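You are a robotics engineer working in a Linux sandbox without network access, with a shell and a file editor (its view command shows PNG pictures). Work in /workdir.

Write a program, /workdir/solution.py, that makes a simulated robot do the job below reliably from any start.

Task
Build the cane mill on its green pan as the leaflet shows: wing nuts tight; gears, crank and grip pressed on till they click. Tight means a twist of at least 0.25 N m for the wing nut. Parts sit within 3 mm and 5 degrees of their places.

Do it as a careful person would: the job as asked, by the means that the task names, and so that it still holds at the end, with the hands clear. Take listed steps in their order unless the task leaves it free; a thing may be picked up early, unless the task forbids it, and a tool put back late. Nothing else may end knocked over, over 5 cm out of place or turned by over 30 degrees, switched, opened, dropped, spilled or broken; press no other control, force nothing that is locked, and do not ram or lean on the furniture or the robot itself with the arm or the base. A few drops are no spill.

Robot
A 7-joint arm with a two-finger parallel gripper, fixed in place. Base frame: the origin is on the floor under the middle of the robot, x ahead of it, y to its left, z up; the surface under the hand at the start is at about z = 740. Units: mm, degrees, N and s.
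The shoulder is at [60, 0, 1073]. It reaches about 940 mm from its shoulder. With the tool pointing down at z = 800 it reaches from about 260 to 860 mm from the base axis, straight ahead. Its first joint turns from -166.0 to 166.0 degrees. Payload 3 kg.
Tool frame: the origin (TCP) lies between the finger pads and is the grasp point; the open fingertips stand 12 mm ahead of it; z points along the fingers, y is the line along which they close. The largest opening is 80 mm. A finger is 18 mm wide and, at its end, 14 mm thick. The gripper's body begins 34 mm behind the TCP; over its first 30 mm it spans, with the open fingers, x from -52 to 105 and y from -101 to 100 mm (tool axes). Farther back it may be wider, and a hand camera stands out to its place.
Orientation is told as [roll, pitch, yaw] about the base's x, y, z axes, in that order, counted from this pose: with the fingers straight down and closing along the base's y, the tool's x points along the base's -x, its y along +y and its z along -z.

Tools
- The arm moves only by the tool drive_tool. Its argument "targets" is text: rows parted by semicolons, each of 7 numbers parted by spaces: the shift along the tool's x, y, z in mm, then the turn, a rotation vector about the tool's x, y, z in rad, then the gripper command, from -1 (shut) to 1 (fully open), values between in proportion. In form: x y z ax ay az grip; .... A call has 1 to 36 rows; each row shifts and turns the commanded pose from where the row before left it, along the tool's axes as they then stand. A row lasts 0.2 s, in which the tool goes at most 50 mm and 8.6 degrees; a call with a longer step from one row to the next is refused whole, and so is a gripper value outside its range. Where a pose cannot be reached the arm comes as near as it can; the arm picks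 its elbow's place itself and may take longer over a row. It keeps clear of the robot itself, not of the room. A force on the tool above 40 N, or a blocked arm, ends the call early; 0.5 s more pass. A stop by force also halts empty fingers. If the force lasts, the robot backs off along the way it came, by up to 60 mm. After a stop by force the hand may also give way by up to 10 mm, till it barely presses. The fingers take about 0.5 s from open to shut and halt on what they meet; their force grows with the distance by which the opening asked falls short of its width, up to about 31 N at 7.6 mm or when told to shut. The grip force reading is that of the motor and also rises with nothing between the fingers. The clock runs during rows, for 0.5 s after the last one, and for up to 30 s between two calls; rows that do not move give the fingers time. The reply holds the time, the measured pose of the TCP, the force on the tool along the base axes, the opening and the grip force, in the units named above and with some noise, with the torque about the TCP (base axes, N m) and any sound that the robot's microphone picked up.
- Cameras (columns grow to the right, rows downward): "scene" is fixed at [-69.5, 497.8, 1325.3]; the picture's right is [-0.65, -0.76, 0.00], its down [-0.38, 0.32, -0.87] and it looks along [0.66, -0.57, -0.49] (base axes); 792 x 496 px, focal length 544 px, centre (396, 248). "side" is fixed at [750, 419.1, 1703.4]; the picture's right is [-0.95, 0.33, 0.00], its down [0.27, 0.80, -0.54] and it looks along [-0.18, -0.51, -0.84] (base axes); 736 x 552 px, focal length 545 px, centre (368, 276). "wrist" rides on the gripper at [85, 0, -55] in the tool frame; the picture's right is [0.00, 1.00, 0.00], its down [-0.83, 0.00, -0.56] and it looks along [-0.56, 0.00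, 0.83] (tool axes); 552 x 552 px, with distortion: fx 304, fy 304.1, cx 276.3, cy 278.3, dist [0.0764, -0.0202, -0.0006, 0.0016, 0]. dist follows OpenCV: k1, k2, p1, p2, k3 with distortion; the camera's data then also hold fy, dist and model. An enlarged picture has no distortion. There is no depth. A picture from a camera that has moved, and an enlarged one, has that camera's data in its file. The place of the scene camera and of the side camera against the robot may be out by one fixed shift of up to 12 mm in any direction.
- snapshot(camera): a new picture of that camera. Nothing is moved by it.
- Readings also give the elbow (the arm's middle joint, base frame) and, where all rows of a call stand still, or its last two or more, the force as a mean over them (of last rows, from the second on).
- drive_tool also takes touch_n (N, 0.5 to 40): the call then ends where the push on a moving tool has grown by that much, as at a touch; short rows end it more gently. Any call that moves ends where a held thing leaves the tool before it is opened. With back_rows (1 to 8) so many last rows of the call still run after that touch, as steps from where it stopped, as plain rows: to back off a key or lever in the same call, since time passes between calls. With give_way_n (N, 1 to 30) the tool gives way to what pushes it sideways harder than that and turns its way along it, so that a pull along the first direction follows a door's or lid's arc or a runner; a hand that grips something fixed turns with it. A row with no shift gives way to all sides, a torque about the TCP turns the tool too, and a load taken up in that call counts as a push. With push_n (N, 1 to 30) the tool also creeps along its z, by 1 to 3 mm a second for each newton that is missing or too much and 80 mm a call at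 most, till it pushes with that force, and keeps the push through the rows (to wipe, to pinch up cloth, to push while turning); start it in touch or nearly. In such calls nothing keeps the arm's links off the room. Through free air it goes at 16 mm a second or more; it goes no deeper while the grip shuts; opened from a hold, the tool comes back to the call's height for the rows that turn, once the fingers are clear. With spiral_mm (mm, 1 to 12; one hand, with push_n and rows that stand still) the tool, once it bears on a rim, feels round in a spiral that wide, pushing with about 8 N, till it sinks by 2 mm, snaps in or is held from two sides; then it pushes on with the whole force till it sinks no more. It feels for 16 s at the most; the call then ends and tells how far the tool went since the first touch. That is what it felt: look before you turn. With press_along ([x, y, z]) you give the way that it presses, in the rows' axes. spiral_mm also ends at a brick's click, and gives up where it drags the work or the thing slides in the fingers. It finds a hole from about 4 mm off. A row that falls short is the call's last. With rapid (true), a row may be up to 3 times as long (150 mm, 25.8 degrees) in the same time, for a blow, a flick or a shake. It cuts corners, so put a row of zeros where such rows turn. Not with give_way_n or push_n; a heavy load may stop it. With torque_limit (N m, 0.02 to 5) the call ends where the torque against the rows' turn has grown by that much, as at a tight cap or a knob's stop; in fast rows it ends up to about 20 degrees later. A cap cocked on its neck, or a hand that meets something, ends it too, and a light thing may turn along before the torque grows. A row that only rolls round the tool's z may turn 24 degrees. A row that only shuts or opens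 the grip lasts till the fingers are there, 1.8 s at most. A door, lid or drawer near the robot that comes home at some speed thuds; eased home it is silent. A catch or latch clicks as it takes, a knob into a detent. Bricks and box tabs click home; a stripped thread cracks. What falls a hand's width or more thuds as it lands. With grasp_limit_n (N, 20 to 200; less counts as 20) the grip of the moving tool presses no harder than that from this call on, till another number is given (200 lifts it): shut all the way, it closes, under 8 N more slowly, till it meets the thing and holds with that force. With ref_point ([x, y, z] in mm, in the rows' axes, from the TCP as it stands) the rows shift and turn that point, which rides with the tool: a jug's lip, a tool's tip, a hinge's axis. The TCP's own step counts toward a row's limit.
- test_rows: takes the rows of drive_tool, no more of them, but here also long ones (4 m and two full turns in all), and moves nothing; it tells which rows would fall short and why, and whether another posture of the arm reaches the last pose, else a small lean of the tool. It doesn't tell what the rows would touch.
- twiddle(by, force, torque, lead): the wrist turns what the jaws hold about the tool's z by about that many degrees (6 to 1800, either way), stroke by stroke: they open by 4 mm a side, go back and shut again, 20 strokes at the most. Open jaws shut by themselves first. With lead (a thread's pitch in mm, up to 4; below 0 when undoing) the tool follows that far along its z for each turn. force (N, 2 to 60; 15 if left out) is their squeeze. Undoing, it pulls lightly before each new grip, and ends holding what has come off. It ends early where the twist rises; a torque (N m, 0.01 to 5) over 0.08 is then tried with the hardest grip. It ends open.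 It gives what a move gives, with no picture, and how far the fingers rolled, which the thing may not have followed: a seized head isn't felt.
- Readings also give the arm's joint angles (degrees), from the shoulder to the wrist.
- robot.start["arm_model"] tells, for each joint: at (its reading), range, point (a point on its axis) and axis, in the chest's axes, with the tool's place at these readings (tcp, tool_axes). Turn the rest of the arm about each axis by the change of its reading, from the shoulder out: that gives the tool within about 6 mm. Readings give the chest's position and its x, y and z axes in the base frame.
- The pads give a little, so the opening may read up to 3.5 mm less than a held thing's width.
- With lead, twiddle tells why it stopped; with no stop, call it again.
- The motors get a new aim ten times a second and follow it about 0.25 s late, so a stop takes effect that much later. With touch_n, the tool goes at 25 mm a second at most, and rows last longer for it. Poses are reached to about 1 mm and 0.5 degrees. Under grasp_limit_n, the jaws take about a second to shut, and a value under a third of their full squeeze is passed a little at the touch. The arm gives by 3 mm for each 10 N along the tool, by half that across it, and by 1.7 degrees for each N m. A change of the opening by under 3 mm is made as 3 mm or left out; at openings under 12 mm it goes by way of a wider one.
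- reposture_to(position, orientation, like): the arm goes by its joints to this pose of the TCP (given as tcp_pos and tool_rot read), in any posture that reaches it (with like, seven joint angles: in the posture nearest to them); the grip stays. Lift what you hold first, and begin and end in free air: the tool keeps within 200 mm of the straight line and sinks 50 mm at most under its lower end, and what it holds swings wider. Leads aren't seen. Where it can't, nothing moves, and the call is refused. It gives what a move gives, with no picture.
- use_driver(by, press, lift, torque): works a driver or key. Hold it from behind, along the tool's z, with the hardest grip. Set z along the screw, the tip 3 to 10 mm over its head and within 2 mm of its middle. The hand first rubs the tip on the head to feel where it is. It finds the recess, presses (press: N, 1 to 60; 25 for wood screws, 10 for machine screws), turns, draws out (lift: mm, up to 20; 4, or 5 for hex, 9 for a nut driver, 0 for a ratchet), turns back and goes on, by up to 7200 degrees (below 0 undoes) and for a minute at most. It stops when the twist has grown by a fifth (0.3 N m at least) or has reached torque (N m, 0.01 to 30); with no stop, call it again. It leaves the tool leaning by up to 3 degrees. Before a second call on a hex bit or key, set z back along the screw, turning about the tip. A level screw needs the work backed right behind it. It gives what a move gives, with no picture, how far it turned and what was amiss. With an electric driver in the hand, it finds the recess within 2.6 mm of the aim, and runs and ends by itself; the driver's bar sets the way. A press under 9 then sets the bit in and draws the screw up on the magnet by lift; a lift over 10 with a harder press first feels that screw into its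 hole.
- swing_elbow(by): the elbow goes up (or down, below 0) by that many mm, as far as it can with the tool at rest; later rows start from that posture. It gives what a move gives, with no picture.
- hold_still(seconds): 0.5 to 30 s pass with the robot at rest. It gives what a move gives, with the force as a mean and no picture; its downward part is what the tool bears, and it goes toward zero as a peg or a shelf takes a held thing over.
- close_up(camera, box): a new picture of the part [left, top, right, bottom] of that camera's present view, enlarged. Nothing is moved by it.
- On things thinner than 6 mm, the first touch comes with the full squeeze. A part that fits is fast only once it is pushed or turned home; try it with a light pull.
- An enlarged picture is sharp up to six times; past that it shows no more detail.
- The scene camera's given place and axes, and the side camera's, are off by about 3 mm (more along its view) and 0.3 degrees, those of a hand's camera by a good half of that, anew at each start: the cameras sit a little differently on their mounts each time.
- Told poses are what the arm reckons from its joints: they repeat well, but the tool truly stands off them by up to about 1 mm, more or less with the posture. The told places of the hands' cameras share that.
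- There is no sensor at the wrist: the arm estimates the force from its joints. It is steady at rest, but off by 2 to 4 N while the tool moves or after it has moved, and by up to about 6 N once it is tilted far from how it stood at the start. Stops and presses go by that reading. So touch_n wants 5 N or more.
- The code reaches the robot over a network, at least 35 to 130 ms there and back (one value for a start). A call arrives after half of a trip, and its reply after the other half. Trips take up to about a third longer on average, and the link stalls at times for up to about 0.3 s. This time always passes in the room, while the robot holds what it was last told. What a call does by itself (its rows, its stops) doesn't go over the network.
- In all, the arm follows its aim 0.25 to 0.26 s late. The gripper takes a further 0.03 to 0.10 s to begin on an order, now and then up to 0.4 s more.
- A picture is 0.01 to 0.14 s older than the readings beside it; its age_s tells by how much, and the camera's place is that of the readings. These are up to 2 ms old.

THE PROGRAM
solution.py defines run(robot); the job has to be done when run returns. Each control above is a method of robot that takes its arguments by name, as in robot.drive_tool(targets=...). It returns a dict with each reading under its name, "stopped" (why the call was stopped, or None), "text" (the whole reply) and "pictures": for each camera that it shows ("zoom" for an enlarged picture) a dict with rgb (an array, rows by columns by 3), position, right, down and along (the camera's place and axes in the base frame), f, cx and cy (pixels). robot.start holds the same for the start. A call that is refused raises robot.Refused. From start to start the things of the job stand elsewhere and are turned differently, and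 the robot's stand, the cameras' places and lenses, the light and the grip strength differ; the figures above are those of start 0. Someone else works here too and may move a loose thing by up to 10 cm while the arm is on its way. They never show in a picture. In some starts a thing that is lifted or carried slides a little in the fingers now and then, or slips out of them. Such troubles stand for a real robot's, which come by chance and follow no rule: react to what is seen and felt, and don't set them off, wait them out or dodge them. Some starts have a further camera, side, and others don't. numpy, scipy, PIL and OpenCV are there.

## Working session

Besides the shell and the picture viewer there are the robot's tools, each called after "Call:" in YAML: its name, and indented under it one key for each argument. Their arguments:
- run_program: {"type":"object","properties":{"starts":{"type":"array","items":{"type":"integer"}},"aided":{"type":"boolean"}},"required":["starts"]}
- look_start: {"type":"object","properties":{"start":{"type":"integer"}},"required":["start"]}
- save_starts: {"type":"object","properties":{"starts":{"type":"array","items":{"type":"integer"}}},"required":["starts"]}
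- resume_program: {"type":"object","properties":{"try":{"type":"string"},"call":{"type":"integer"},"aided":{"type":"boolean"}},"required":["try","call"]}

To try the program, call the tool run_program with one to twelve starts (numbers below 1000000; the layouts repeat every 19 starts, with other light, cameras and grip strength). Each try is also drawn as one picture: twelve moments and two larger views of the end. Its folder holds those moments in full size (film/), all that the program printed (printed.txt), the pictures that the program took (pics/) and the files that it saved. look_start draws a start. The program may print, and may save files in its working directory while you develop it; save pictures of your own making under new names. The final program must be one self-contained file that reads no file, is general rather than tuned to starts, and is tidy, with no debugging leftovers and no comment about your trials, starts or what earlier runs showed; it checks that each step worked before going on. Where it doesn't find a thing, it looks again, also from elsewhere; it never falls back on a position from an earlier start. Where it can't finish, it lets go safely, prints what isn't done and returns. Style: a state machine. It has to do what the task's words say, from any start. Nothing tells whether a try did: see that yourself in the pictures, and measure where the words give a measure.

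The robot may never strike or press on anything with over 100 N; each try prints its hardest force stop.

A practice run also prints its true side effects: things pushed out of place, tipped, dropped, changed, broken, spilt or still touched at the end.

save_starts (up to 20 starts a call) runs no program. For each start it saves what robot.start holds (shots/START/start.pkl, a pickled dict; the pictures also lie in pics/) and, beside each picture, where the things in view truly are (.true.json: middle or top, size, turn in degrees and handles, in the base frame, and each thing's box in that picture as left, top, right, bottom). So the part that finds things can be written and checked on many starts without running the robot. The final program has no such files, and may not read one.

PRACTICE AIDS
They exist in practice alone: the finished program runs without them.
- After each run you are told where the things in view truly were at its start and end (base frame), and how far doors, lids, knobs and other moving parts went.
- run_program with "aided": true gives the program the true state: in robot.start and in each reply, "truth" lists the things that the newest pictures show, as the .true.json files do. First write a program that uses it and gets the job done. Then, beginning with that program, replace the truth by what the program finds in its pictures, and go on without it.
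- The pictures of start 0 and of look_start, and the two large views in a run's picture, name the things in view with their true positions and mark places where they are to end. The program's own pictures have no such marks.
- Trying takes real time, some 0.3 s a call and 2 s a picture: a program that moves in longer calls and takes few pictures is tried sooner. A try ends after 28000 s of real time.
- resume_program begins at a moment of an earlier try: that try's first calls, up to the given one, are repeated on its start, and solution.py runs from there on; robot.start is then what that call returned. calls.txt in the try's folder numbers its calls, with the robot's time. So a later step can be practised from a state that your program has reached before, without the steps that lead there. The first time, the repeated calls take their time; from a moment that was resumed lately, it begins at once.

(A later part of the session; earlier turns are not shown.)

Call:
run_program:
  starts: [249,250,251,252,253,257,258,263,265,267,268,269]
  aided: false

```text
start 249: the program ran to its end; ended at 1101 s after 722 calls; force stops 0; side effects: none; picture: runs/066_start249/film.png
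truly, at the start (base frame, mm): side roller middle [575.0, 561.0, 810.0], turned -66.0 degrees; side roller middle [757.0, 240.0, 767.0], turned -93.0 degrees; drive roller middle [796.0, 302.0, 822.0], turned 164.0 degrees; spacer sleeve middle [562.0, 425.0, 796.0], turned -90.0 degrees; spacer sleeve middle [562.0, 345.0, 796.0], turned -90.0 degrees; mill bridge middle [651.0, -479.0, 750.0], turned 62.0 degrees; juice strainer middle [448.0, 428.0, 756.0], turned 46.0 degrees; wing nut middle [691.0, 129.0, 751.0], turned 3.0 degrees; wing nut middle [730.0, 78.0, 751.0], turned -133.0 degrees; brass gear middle [447.0, -222.0, 754.0], turned 90.0 degrees; steel gear middle [356.0, -414.0, 752.0], turned 147.0 degrees; steel gear middle [386.0, -35.0, 752.0], turned -129.0 degrees; mill crank middle [707.0, -61.0, 752.0], turned 68.0 degrees; crank grip middle [636.0, -192.0, 754.0], turned -106.0 degrees
truly, at the end (base frame, mm): side roller middle [582.0, -56.0, 852.0], turned 22.0 degrees; side roller middle [582.0, 56.0, 852.0], turned 131.0 degrees; drive roller middle [582.0, -1.0, 865.0], turned -42.0 degrees; spacer sleeve middle [582.0, -126.0, 828.0], turned 146.0 degrees; spacer sleeve middle [582.0, 124.0, 828.0], turned 147.0 degrees; mill bridge middle [581.0, -1.0, 886.0], turned 90.0 degrees; juice strainer middle [511.0, 0.0, 786.0], turned 159.0 degrees; wing nut middle [582.0, 125.0, 907.0], turned -32.0 degrees; wing nut middle [582.0, -125.0, 907.0], turned -60.0 degrees; brass gear middle [581.0, -1.0, 911.0], turned 172.0 degrees; steel gear middle [582.0, 56.0, 910.0], turned 73.0 degrees; steel gear middle [581.0, -56.0, 910.0], turned 173.0 degrees; mill crank middle [581.0, -56.0, 946.0], turned -90.0 degrees; crank grip middle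 [581.0, -112.0, 966.0], turned -36.0 degrees
Looking again for: wing nut
Done.

start 250: the program ran to its end; ended at 1002 s after 673 calls; force stops 0; side effects: none; picture: runs/066_start250/film.png
truly, at the start (base frame, mm): side roller middle [536.0, 558.0, 810.0], turned 119.0 degrees; side roller middle [822.0, 397.0, 810.0], turned 133.0 degrees; drive roller middle [785.0, 93.0, 822.0], turned -59.0 degrees; spacer sleeve middle [617.0, 460.0, 796.0], turned -100.0 degrees; spacer sleeve middle [602.0, 382.0, 796.0], turned -100.0 degrees; mill bridge middle [701.0, -282.0, 750.0], turned -94.0 degrees; juice strainer middle [470.0, 258.0, 756.0], turned -143.0 degrees; wing nut middle [400.0, 201.0, 751.0], turned -141.0 degrees; wing nut middle [528.0, 419.0, 751.0], turned 108.0 degrees; brass gear middle [469.0, -416.0, 754.0], turned 171.0 degrees; steel gear middle [502.0, -137.0, 752.0], turned -14.0 degrees; steel gear middle [463.0, 6.0, 752.0], turned 18.0 degrees; mill crank middle [812.0, -310.0, 752.0], turned 72.0 degrees; crank grip middle [393.0, -286.0, 754.0], turned -81.0 degrees
truly, at the end (base frame, mm): side roller middle [632.0, 156.0, 852.0], turned 47.0 degrees; side roller middle [632.0, 44.0, 852.0], turned -107.0 degrees; drive roller middle [632.0, 100.0, 865.0], turned -53.0 degrees; spacer sleeve middle [632.0, -25.0, 828.0], turned -4.0 degrees; spacer sleeve middle [632.0, 225.0, 828.0], turned -170.0 degrees; mill bridge middle [633.0, 100.0, 886.0], turned 90.0 degrees; juice strainer middle [561.0, 100.0, 786.0], turned 170.0 degrees; wing nut middle [632.0, 225.0, 907.0], turned -115.0 degrees; wing nut middle [632.0, -25.0, 907.0], turned 120.0 degrees; brass gear middle [633.0, 100.0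, 911.0], turned 72.0 degrees; steel gear middle [632.0, 45.0, 910.0], turned 75.0 degrees; steel gear middle [632.0, 156.0, 910.0], turned 79.0 degrees; mill crank middle [632.0, 46.0, 947.0], turned -90.0 degrees; crank grip middle [632.0, -11.0, 967.0], turned -39.0 degrees
Done.

start 251: the program ran to its end; ended at 1071 s after 683 calls; force stops 0; side effects: none; picture: runs/066_start251/film.png
truly, at the start (base frame, mm): side roller middle [556.0, 314.0, 810.0], turned 91.0 degrees; side roller middle [444.0, 128.0, 810.0], turned 146.0 degrees; drive roller middle [758.0, 226.0, 822.0], turned -47.0 degrees; spacer sleeve middle [610.0, 527.0, 796.0], turned -91.0 degrees; spacer sleeve middle [609.0, 447.0, 796.0], turned -91.0 degrees; mill bridge middle [685.0, -242.0, 750.0], turned -85.0 degrees; juice strainer middle [409.0, 295.0, 756.0], turned 20.0 degrees; wing nut middle [563.0, 627.0, 751.0], turned 146.0 degrees; wing nut middle [726.0, 122.0, 751.0], turned 166.0 degrees; brass gear middle [594.0, -321.0, 754.0], turned 174.0 degrees; steel gear middle [777.0, 34.0, 752.0], turned 24.0 degrees; steel gear middle [482.0, -14.0, 752.0], turned -66.0 degrees; mill crank middle [582.0, -170.0, 761.0], turned -106.0 degrees; crank grip middle [470.0, -132.0, 754.0], turned 78.0 degrees
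truly, at the end (base frame, mm): side roller middle [632.0, 44.0, 852.0], turned 86.0 degrees; side roller middle [633.0, 156.0, 852.0], turned 169.0 degrees; drive roller middle [632.0, 100.0, 865.0], turned -74.0 degrees; spacer sleeve middle [632.0, -26.0, 828.0], turned -104.0 degrees; spacer sleeve middle [632.0, 224.0, 828.0], turned -21.0 degrees; mill bridge middle [632.0, 100.0, 886.0], turned 90.0 degrees; juice strainer middle [561.0, 100.0, 786.0], turned 35.0 degrees; wing nut middle [632.0, -25.0, 907.0], turned -121.0 degrees; wing nut middle [632.0, 225.0, 907.0], turned 168.0 degrees; brass gear middle [632.0, 99.0, 911.0], turned -122.0 degrees; steel gear middle [633.0, 44.0, 910.0], turned -25.0 degrees; steel gear middle [632.0, 156.0, 910.0], turned -155.0 degrees; mill crank middle [632.0, 46.0, 947.0], turned -90.0 degrees; crank grip middle [633.0, -11.0, 967.0], turned -41.0 degrees
Looking again for: wing nut, strainer
Done.

start 252: the program ran to its end; ended at 998 s after 645 calls; force stops 0; side effects: none; picture: runs/066_start252/film.png
truly, at the start (base frame, mm): side roller middle [363.0, 273.0, 810.0], turned -173.0 degrees; side roller middle [717.0, 70.0, 810.0], turned -142.0 degrees; drive roller middle [742.0, -64.0, 822.0], turned -104.0 degrees; spacer sleeve middle [476.0, 443.0, 796.0], turned -96.0 degrees; spacer sleeve middle [468.0, 363.0, 796.0], turned -96.0 degrees; mill bridge middle [655.0, -338.0, 750.0], turned -91.0 degrees; juice strainer middle [868.0, 235.0, 756.0], turned -48.0 degrees; wing nut middle [439.0, 185.0, 751.0], turned 87.0 degrees; wing nut middle [539.0, 536.0, 751.0], turned -118.0 degrees; brass gear middle [524.0, -458.0, 754.0], turned -76.0 degrees; steel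 gear middle [507.0, -258.0, 752.0], turned -74.0 degrees; steel gear middle [391.0, -74.0, 752.0], turned -41.0 degrees; mill crank middle [592.0, -296.0, 761.0], turned -91.0 degrees; crank grip middle [529.0, -358.0, 754.0], turned 94.0 degrees
truly, at the end (base frame, mm): side roller middle [582.0, 56.0, 852.0], turned -112.0 degrees; side roller middle [582.0, -56.0, 852.0], turned -48.0 degrees; drive roller middle [582.0, -1.0, 865.0], turned -93.0 degrees; spacer sleeve middle [582.0, -125.0, 828.0], turned 26.0 degrees; spacer sleeve middle [582.0, 125.0, 828.0], turned 44.0 degrees; mill bridge middle [582.0, -1.0, 886.0], turned 90.0 degrees; juice strainer middle [511.0, 0.0, 786.0], turned 178.0 degrees; wing nut middle [582.0, 125.0, 907.0], turned -23.0 degrees; wing nut middle [582.0, -125.0, 907.0], turned 90.0 degrees; brass gear middle [583.0, -1.0, 911.0], turned 1.0 degrees; steel gear middle [582.0, -56.0, 910.0], turned 46.0 degrees; steel gear middle [582.0, 55.0, 910.0], turned -81.0 degrees; mill crank middle [582.0, -55.0, 946.0], turned -91.0 degrees; crank grip middle [581.0, -112.0, 966.0], turned -24.0 degrees
Done.

start 253: the program ran to its end; ended at 1135 s after 736 calls; force stops 0; side effects: none; picture: runs/066_start253/film.png
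truly, at the start (base frame, mm): side roller middle [429.0, 312.0, 810.0], turned 85.0 degrees; side roller middle [757.0, 132.0, 810.0], turned -13.0 degrees; drive roller middle [756.0, 215.0, 822.0], turned 103.0 degrees; spacer sleeve middle [558.0, 394.0, 796.0], turned -107.0 degrees; spacer sleeve middle [534.0, 318.0, 796.0], turned -107.0 degrees; mill bridge middle [827.0, -321.0, 750.0], turned -74.0 degrees; juice strainer middle [698.0, 562.0, 756.0], turned -126.0 degrees; wing nut middle [436.0, 383.0, 751.0], turned -45.0 degrees; wing nut middle [599.0, 575.0, 751.0], turned 130.0 degrees; brass gear middle [622.0, -439.0, 754.0], turned 59.0 degrees; steel gear middle [380.0, -283.0, 752.0], turned 142.0 degrees; steel gear middle [539.0, -258.0, 752.0], turned -148.0 degrees; mill crank middle [519.0, -128.0, 752.0], turned 116.0 degrees; crank grip middle [440.0, -180.0, 754.0], turned 13.0 degrees
truly, at the end (base frame, mm): side roller middle [632.0, 106.0, 852.0], turned 102.0 degrees; side roller middle [632.0, -6.0, 852.0], turned -34.0 degrees; drive roller middle [632.0, 50.0, 865.0], turned -168.0 degrees; spacer sleeve middle [632.0, -75.0, 828.0], turned -63.0 degrees; spacer sleeve middle [632.0, 175.0, 828.0], turned -17.0 degrees; mill bridge middle [632.0, 51.0, 886.0], turned -90.0 degrees; juice strainer middle [562.0, 51.0, 786.0], turned 33.0 degrees; wing nut middle [632.0, 175.0, 907.0], turned 116.0 degrees; wing nut middle [632.0, -75.0, 907.0], turned 107.0 degrees; brass gear middle [633.0, 50.0, 911.0], turned 39.0 degrees; steel gear middle [632.0, 106.0, 910.0], turned -156.0 degrees; steel gear middle [633.0, -6.0, 910.0], turned -24.0 degrees; mill crank middle [632.0, -4.0, 947.0], turned -91.0 degrees; crank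 grip middle [631.0, -61.0, 967.0], turned -58.0 degrees
The brass gear slipped from the fingers.
Looking again for: brass gear
Looking again for: steel gear
Done.

start 257: the program ran to its end; ended at 1172 s after 769 calls; force stops 0; side effects: none; picture: runs/066_start257/film.png
truly, at the start (base frame, mm): side roller middle [817.0, 267.0, 810.0], turned 162.0 degrees; side roller middle [847.0, 404.0, 767.0], turned 92.0 degrees; drive roller middle [800.0, 13.0, 822.0], turned -107.0 degrees; spacer sleeve middle [541.0, 414.0, 796.0], turned -67.0 degrees; spacer sleeve middle [572.0, 340.0, 796.0], turned -67.0 degrees; mill bridge middle [754.0, -339.0, 750.0], turned -87.0 degrees; juice strainer middle [780.0, 181.0, 756.0], turned -86.0 degrees; wing nut middle [656.0, 264.0, 751.0], turned 4.0 degrees; wing nut middle [805.0, 103.0, 751.0], turned 52.0 degrees; brass gear middle [483.0, -288.0, 754.0], turned -105.0 degrees; steel gear middle [596.0, -412.0, 752.0], turned -94.0 degrees; steel gear middle [872.0, -339.0, 752.0], turned 77.0 degrees; mill crank middle [464.0, 10.0, 752.0], turned -165.0 degrees; crank grip middle [833.0, -121.0, 754.0], turned -43.0 degrees
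truly, at the end (base frame, mm): side roller middle [682.0, 56.0, 852.0], turned 5.0 degrees; side roller middle [682.0, -56.0, 852.0], turned 152.0 degrees; drive roller middle [682.0, 0.0, 865.0], turned 90.0 degrees; spacer sleeve middle [682.0, -125.0, 828.0], turned 54.0 degrees; spacer sleeve middle [682.0, 126.0, 828.0], turned -127.0 degrees; mill bridge middle [682.0, 0.0, 886.0], turned 90.0 degrees; juice strainer middle [612.0, 0.0, 786.0], turned -101.0 degrees; wing nut middle [682.0, 125.0, 907.0], turned -73.0 degrees; wing nut middle [682.0, -125.0, 907.0], turned 133.0 degrees; brass gear middle [682.0, -1.0, 911.0], turned 8.0 degrees; steel gear middle [683.0, 56.0, 910.0], turned -24.0 degrees; steel gear middle [682.0, -56.0, 910.0], turned 107.0 degrees; mill crank middle [682.0, -55.0, 947.0], turned -90.0 degrees; crank grip middle [682.0, -111.0, 966.0], turned -53.0 degrees
Looking again for: strainer
Looking again for: wing nut
Done.

start 258: the program ran to its end; ended at 1240 s after 789 calls; force stops 0; side effects: none; picture: runs/066_start258/film.png
truly, at the start (base frame, mm): side roller middle [548.0, 320.0, 810.0], turned 111.0 degrees; side roller middle [898.0, 317.0, 810.0], turned -171.0 degrees; drive roller middle [532.0, -32.0, 822.0], turned 85.0 degrees; spacer sleeve middle [725.0, 346.0, 796.0], turned -94.0 degrees; spacer sleeve middle [719.0, 266.0, 796.0], turned -94.0 degrees; mill bridge middle [829.0, -430.0, 750.0], turned 87.0 degrees; juice strainer middle [580.0, 204.0, 756.0], turned -6.0 degrees; wing nut middle [634.0, 186.0, 751.0], turned -97.0 degrees; wing nut middle [563.0, 98.0, 751.0], turned -117.0 degrees; brass gear middle [506.0, -134.0, 754.0], turned -178.0 degrees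; steel gear middle [699.0, -322.0, 752.0], turned -165.0 degrees; steel gear middle [513.0, -460.0, 752.0], turned 139.0 degrees; mill crank middle [868.0, -107.0, 752.0], turned 71.0 degrees; crank grip middle [620.0, -488.0, 754.0], turned -101.0 degrees
truly, at the end (base frame, mm): side roller middle [732.0, 6.0, 852.0], turned 92.0 degrees; side roller middle [732.0, -106.0, 852.0], turned -129.0 degrees; drive roller middle [732.0, -50.0, 865.0], turned -143.0 degrees; spacer sleeve middle [732.0, -175.0, 828.0], turned 172.0 degrees; spacer sleeve middle [731.0, 75.0, 828.0], turned 88.0 degrees; mill bridge middle [732.0, -50.0, 886.0], turned -90.0 degrees; juice strainer middle [662.0, -50.0, 786.0], turned 102.0 degrees; wing nut middle [732.0, -175.0, 907.0], turned -64.0 degrees; wing nut middle [732.0, 75.0, 907.0], turned -140.0 degrees; brass gear middle [732.0, -51.0, 911.0], turned 48.0 degrees; steel gear middle [733.0, 6.0, 910.0], turned -34.0 degrees; steel gear middle [732.0, -105.0, 910.0], turned 129.0 degrees; mill crank middle [732.0, -105.0, 947.0], turned -90.0 degrees; crank grip middle [731.0, -161.0, 967.0], turned -105.0 degrees
Done.

start 263: the program ran to its end; ended at 1032 s after 694 calls; force stops 0; side effects: none; picture: runs/066_start263/film.png
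truly, at the start (base frame, mm): side roller middle [123.0, 685.0, 810.0], turned -62.0 degrees; side roller middle [201.0, 633.0, 810.0], turned 25.0 degrees; drive roller middle [449.0, 732.0, 822.0], turned 81.0 degrees; spacer sleeve middle [187.0, 754.0, 796.0], turned -47.0 degrees; spacer sleeve middle [242.0, 696.0, 796.0], turned -47.0 degrees; mill bridge middle [749.0, 373.0, 750.0], turned -40.0 degrees; juice strainer middle [223.0, 465.0, 756.0], turned 91.0 degrees; wing nut middle [241.0, 550.0, 751.0], turned -150.0 degrees; wing nut middle [60.0, 780.0, 751.0], turned 4.0 degrees; brass gear middle [742.0, 192.0, 754.0], turned 114.0 degrees; steel gear middle [293.0, 397.0, 752.0], turned 87.0 degrees; steel gear middle [600.0, 99.0, 752.0], turned -6.0 degrees; mill crank middle [551.0, 613.0, 752.0], turned 160.0 degrees; crank grip middle [434.0, 215.0, 754.0], turned 5.0 degrees
truly, at the end (base frame, mm): side roller middle [522.0, 443.0, 852.0], turned 170.0 degrees; side roller middle [442.0, 522.0, 852.0], turned 60.0 degrees; drive roller middle [482.0, 483.0, 865.0], turned -115.0 degrees; spacer sleeve middle [571.0, 394.0, 828.0], turned 50.0 degrees; spacer sleeve middle [393.0, 570.0, 828.0], turned -35.0 degrees; mill bridge middle [482.0, 483.0, 886.0], turned -45.0 degrees; juice strainer middle [431.0, 433.0, 786.0], turned 75.0 degrees; wing nut middle [394.0, 571.0, 907.0], turned 147.0 degrees; wing nut middle [570.0, 394.0, 907.0], turned -132.0 degrees; brass gear middle [483.0, 482.0, 911.0], turned -43.0 degrees; steel gear middle [443.0, 523.0, 910.0], turned 20.0 degrees; steel gear middle [523.0, 443.0, 910.0], turned 20.0 degrees; mill crank middle [520.0, 444.0, 947.0], turned -46.0 degrees; crank grip middle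 [560.0, 404.0, 967.0], turned -27.0 degrees
Done.

start 265: the program ran to its end; ended at 1043 s after 685 calls; force stops 0; side effects: none; picture: runs/066_start265/film.png
truly, at the start (base frame, mm): side roller middle [769.0, 212.0, 767.0], turned -72.0 degrees; side roller middle [732.0, 274.0, 810.0], turned -6.0 degrees; drive roller middle [550.0, 31.0, 822.0], turned 28.0 degrees; spacer sleeve middle [553.0, 221.0, 796.0], turned -79.0 degrees; spacer sleeve middle [568.0, 142.0, 796.0], turned -79.0 degrees; mill bridge middle [724.0, -459.0, 750.0], turned -108.0 degrees; juice strainer middle [458.0, 186.0, 756.0], turned 114.0 degrees; wing nut middle [418.0, -248.0, 751.0], turned 146.0 degrees; wing nut middle [409.0, -79.0, 751.0], turned -30.0 degrees; brass gear middle [354.0, -384.0, 754.0], turned 164.0 degrees; steel gear middle [711.0, -196.0, 752.0], turned 92.0 degrees; steel gear middle [499.0, -586.0, 752.0], turned -119.0 degrees; mill crank middle [597.0, -472.0, 752.0], turned 94.0 degrees; crank grip middle [388.0, -601.0, 754.0], turned 31.0 degrees; peg board middle [561.0, 182.0, 754.0], turned -79.0 degrees; roller rack middle [682.0, 76.0, 749.0], turned -73.0 degrees
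truly, at the end (base frame, mm): side roller middle [582.0, -256.0, 852.0], turned -69.0 degrees; side roller middle [582.0, -144.0, 852.0], turned -80.0 degrees; drive roller middle [582.0, -200.0, 865.0], turned 122.0 degrees; spacer sleeve middle [581.0, -325.0, 828.0], turned -79.0 degrees; spacer sleeve middle [583.0, -76.0, 828.0], turned -34.0 degrees; mill bridge middle [582.0, -200.0, 886.0], turned 90.0 degrees; juice strainer middle [511.0, -201.0, 786.0], turned 72.0 degrees; wing nut middle [582.0, -75.0, 907.0], turned 43.0 degrees; wing nut middle [582.0, -325.0, 907.0], turned -72.0 degrees; brass gear middle [582.0, -201.0, 911.0], turned 140.0 degrees; steel gear middle [583.0, -144.0, 910.0], turned 43.0 degrees; steel gear middle [582.0, -256.0, 910.0], turned -24.0 degrees; mill crank middle [583.0, -255.0, 947.0], turned -90.0 degrees; crank grip middle [583.0, -311.0, 967.0], turned -89.0 degrees; peg board middle [561.0, 182.0, 754.0], turned -79.0 degrees
Done.

start 267: the program ran to its end; ended at 1030 s after 653 calls; force stops 0; side effects: none; picture: runs/066_start267/film.png
truly, at the start (base frame, mm): side roller middle [573.0, 569.0, 810.0], turned -25.0 degrees; side roller middle [734.0, 491.0, 810.0], turned -81.0 degrees; drive roller middle [353.0, 357.0, 822.0], turned 14.0 degrees; spacer sleeve middle [528.0, 474.0, 796.0], turned -89.0 degrees; spacer sleeve middle [529.0, 394.0, 796.0], turned -89.0 degrees; mill bridge middle [715.0, -315.0, 750.0], turned -88.0 degrees; juice strainer middle [402.0, 171.0, 756.0], turned 153.0 degrees; wing nut middle [740.0, 354.0, 751.0], turned -128.0 degrees; wing nut middle [696.0, 11.0, 751.0], turned 135.0 degrees; brass gear middle [526.0, -302.0, 754.0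], turned -124.0 degrees; steel gear middle [350.0, -222.0, 752.0], turned -138.0 degrees; steel gear middle [626.0, -466.0, 752.0], turned -117.0 degrees; mill crank middle [341.0, -75.0, 752.0], turned 57.0 degrees; crank grip middle [718.0, -88.0, 754.0], turned 96.0 degrees
truly, at the end (base frame, mm): side roller middle [582.0, 106.0, 852.0], turned 141.0 degrees; side roller middle [582.0, -6.0, 852.0], turned 24.0 degrees; drive roller middle [582.0, 50.0, 865.0], turned -63.0 degrees; spacer sleeve middle [583.0, -75.0, 828.0], turned -36.0 degrees; spacer sleeve middle [582.0, 175.0, 828.0], turned 38.0 degrees; mill bridge middle [582.0, 50.0, 886.0], turned 90.0 degrees; juice strainer middle [510.0, 50.0, 786.0], turned 129.0 degrees; wing nut middle [582.0, -75.0, 907.0], turned -65.0 degrees; wing nut middle [582.0, 175.0, 907.0], turned 56.0 degrees; brass gear middle [582.0, 50.0, 911.0], turned 74.0 degrees; steel gear middle [582.0, 106.0, 910.0], turned -26.0 degrees; steel gear middle [581.0, -6.0, 910.0], turned -156.0 degrees; mill crank middle [582.0, -4.0, 947.0], turned -90.0 degrees; crank grip middle [583.0, -61.0, 967.0], turned -8.0 degrees
Done.

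start 268: the program ran to its end; ended at 1106 s after 718 calls; force stops 0; side effects: none; picture: runs/066_start268/film.png
truly, at the start (base frame, mm): side roller middle [575.0, 561.0, 810.0], turned -66.0 degrees; side roller middle [757.0, 240.0, 767.0], turned -93.0 degrees; drive roller middle [796.0, 302.0, 822.0], turned 164.0 degrees; spacer sleeve middle [562.0, 425.0, 796.0], turned -90.0 degrees; spacer sleeve middle [562.0, 345.0, 796.0], turned -90.0 degrees; mill bridge middle [651.0, -479.0, 750.0], turned 62.0 degrees; juice strainer middle [448.0, 428.0, 756.0], turned 46.0 degrees; wing nut middle [691.0, 129.0, 751.0], turned 3.0 degrees; wing nut middle [730.0, 78.0, 751.0], turned -133.0 degrees; brass gear middle [447.0, -222.0, 754.0], turned 90.0 degrees; steel gear middle [356.0, -414.0, 752.0], turned 147.0 degrees; steel gear middle [386.0, -35.0, 752.0], turned -129.0 degrees; mill crank middle [707.0, -61.0, 752.0], turned 68.0 degrees; crank grip middle [636.0, -192.0, 754.0], turned -106.0 degrees
truly, at the end (base frame, mm): side roller middle [582.0, -56.0, 852.0], turned 16.0 degrees; side roller middle [582.0, 56.0, 852.0], turned 130.0 degrees; drive roller middle [582.0, 0.0, 865.0], turned -34.0 degrees; spacer sleeve middle [582.0, -125.0, 828.0], turned 142.0 degrees; spacer sleeve middle [582.0, 124.0, 828.0], turned -28.0 degrees; mill bridge middle [582.0, 0.0, 886.0], turned 90.0 degrees; juice strainer middle [511.0, 0.0, 786.0], turned 2.0 degrees; wing nut middle [582.0, 125.0, 907.0], turned -29.0 degrees; wing nut middle [582.0, -125.0, 907.0], turned 6.0 degrees; brass gear middle [582.0, -1.0, 911.0], turned -155.0 degrees; steel gear middle [581.0, 56.0, 910.0], turned 172.0 degrees;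 steel gear middle [582.0, -56.0, 910.0], turned 172.0 degrees; mill crank middle [583.0, -55.0, 947.0], turned -90.0 degrees; crank grip middle [583.0, -112.0, 966.0], turned 43.0 degrees
Done.

start 269: the program ran to its end; ended at 1015 s after 693 calls; force stops 0; side effects: none; picture: runs/066_start269/film.png
truly, at the start (base frame, mm): side roller middle [536.0, 558.0, 810.0], turned 119.0 degrees; side roller middle [822.0, 397.0, 810.0], turned 133.0 degrees; drive roller middle [785.0, 94.0, 822.0], turned -59.0 degrees; spacer sleeve middle [617.0, 461.0, 796.0], turned -100.0 degrees; spacer sleeve middle [602.0, 382.0, 796.0], turned -100.0 degrees; mill bridge middle [701.0, -282.0, 750.0], turned -94.0 degrees; juice strainer middle [470.0, 258.0, 756.0], turned -143.0 degrees; wing nut middle [400.0, 202.0, 751.0], turned -141.0 degrees; wing nut middle [528.0, 419.0, 751.0], turned 108.0 degrees; brass gear middle [469.0, -416.0, 754.0], turned 171.0 degrees; steel gear middle [502.0, -137.0, 752.0], turned -14.0 degrees; steel gear middle [463.0, 6.0, 752.0], turned 18.0 degrees; mill crank middle [812.0, -310.0, 752.0], turned 72.0 degrees; crank grip middle [393.0, -286.0, 754.0], turned -81.0 degrees
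truly, at the end (base frame, mm): side roller middle [632.0, 156.0, 852.0], turned 93.0 degrees; side roller middle [632.0, 44.0, 852.0], turned -110.0 degrees; drive roller middle [632.0, 100.0, 865.0], turned 7.0 degrees; spacer sleeve middle [632.0, -25.0, 828.0], turned -152.0 degrees; spacer sleeve middle [632.0, 225.0, 828.0], turned 56.0 degrees; mill bridge middle [632.0, 100.0, 886.0], turned 90.0 degrees; juice strainer middle [561.0, 99.0, 786.0], turned -20.0 degrees; wing nut middle [632.0, 225.0, 907.0], turned 167.0 degrees; wing nut middle [632.0, -25.0, 907.0], turned -11.0 degrees; brass gear middle [632.0, 99.0, 911.0], turned 171.0 degrees; steel gear middle [632.0, 44.0, 910.0], turned 172.0 degrees; steel gear middle [632.0, 157.0, 910.0], turned 78.0 degrees; mill crank middle [631.0, 46.0, 947.0], turned -91.0 degrees; crank grip middle [630.0, -11.0, 967.0], turned -42.0 degrees
The steel gear slipped from the fingers.
Looking again for: steel gear
Done.
```

```bash
cd /workdir; cmp solution.py tmp/final_v4.py && echo "solution.py is the tested file"; cat runs/06[56]_start*/printed.txt | sort | uniq -c | sort -rn; echo "tries with slips: $(grep -l slipped runs/06[56]_start*/printed.txt | wc -l)"; echo "slips: $(cat runs/06[56]_start*/printed.txt | grep -c slipped)"
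```

```text
solution.py is the tested file
     22 Done.
      5 Looking again for: crank
      4 The crank slipped from the fingers.
      4 Looking again for: wing nut
      4 Looking again for: steel gear
      3 The steel gear slipped from the fingers.
      3 The grip slipped from the fingers.
      3 Looking again for: grip
      2 The bridge slipped from the fingers.
      2 Looking again for: bridge
      2 Looking again for: brass gear
      1 The wing nut slipped from the fingers.
      1 The sleeve slipped from the fingers.
      1 The brass gear slipped from the fingers.
      1 Looking again for: wing nut, strainer
      1 Looking again for: strainer
      1 Looking again for: sleeve
tries with slips: 7
slips: 15
```

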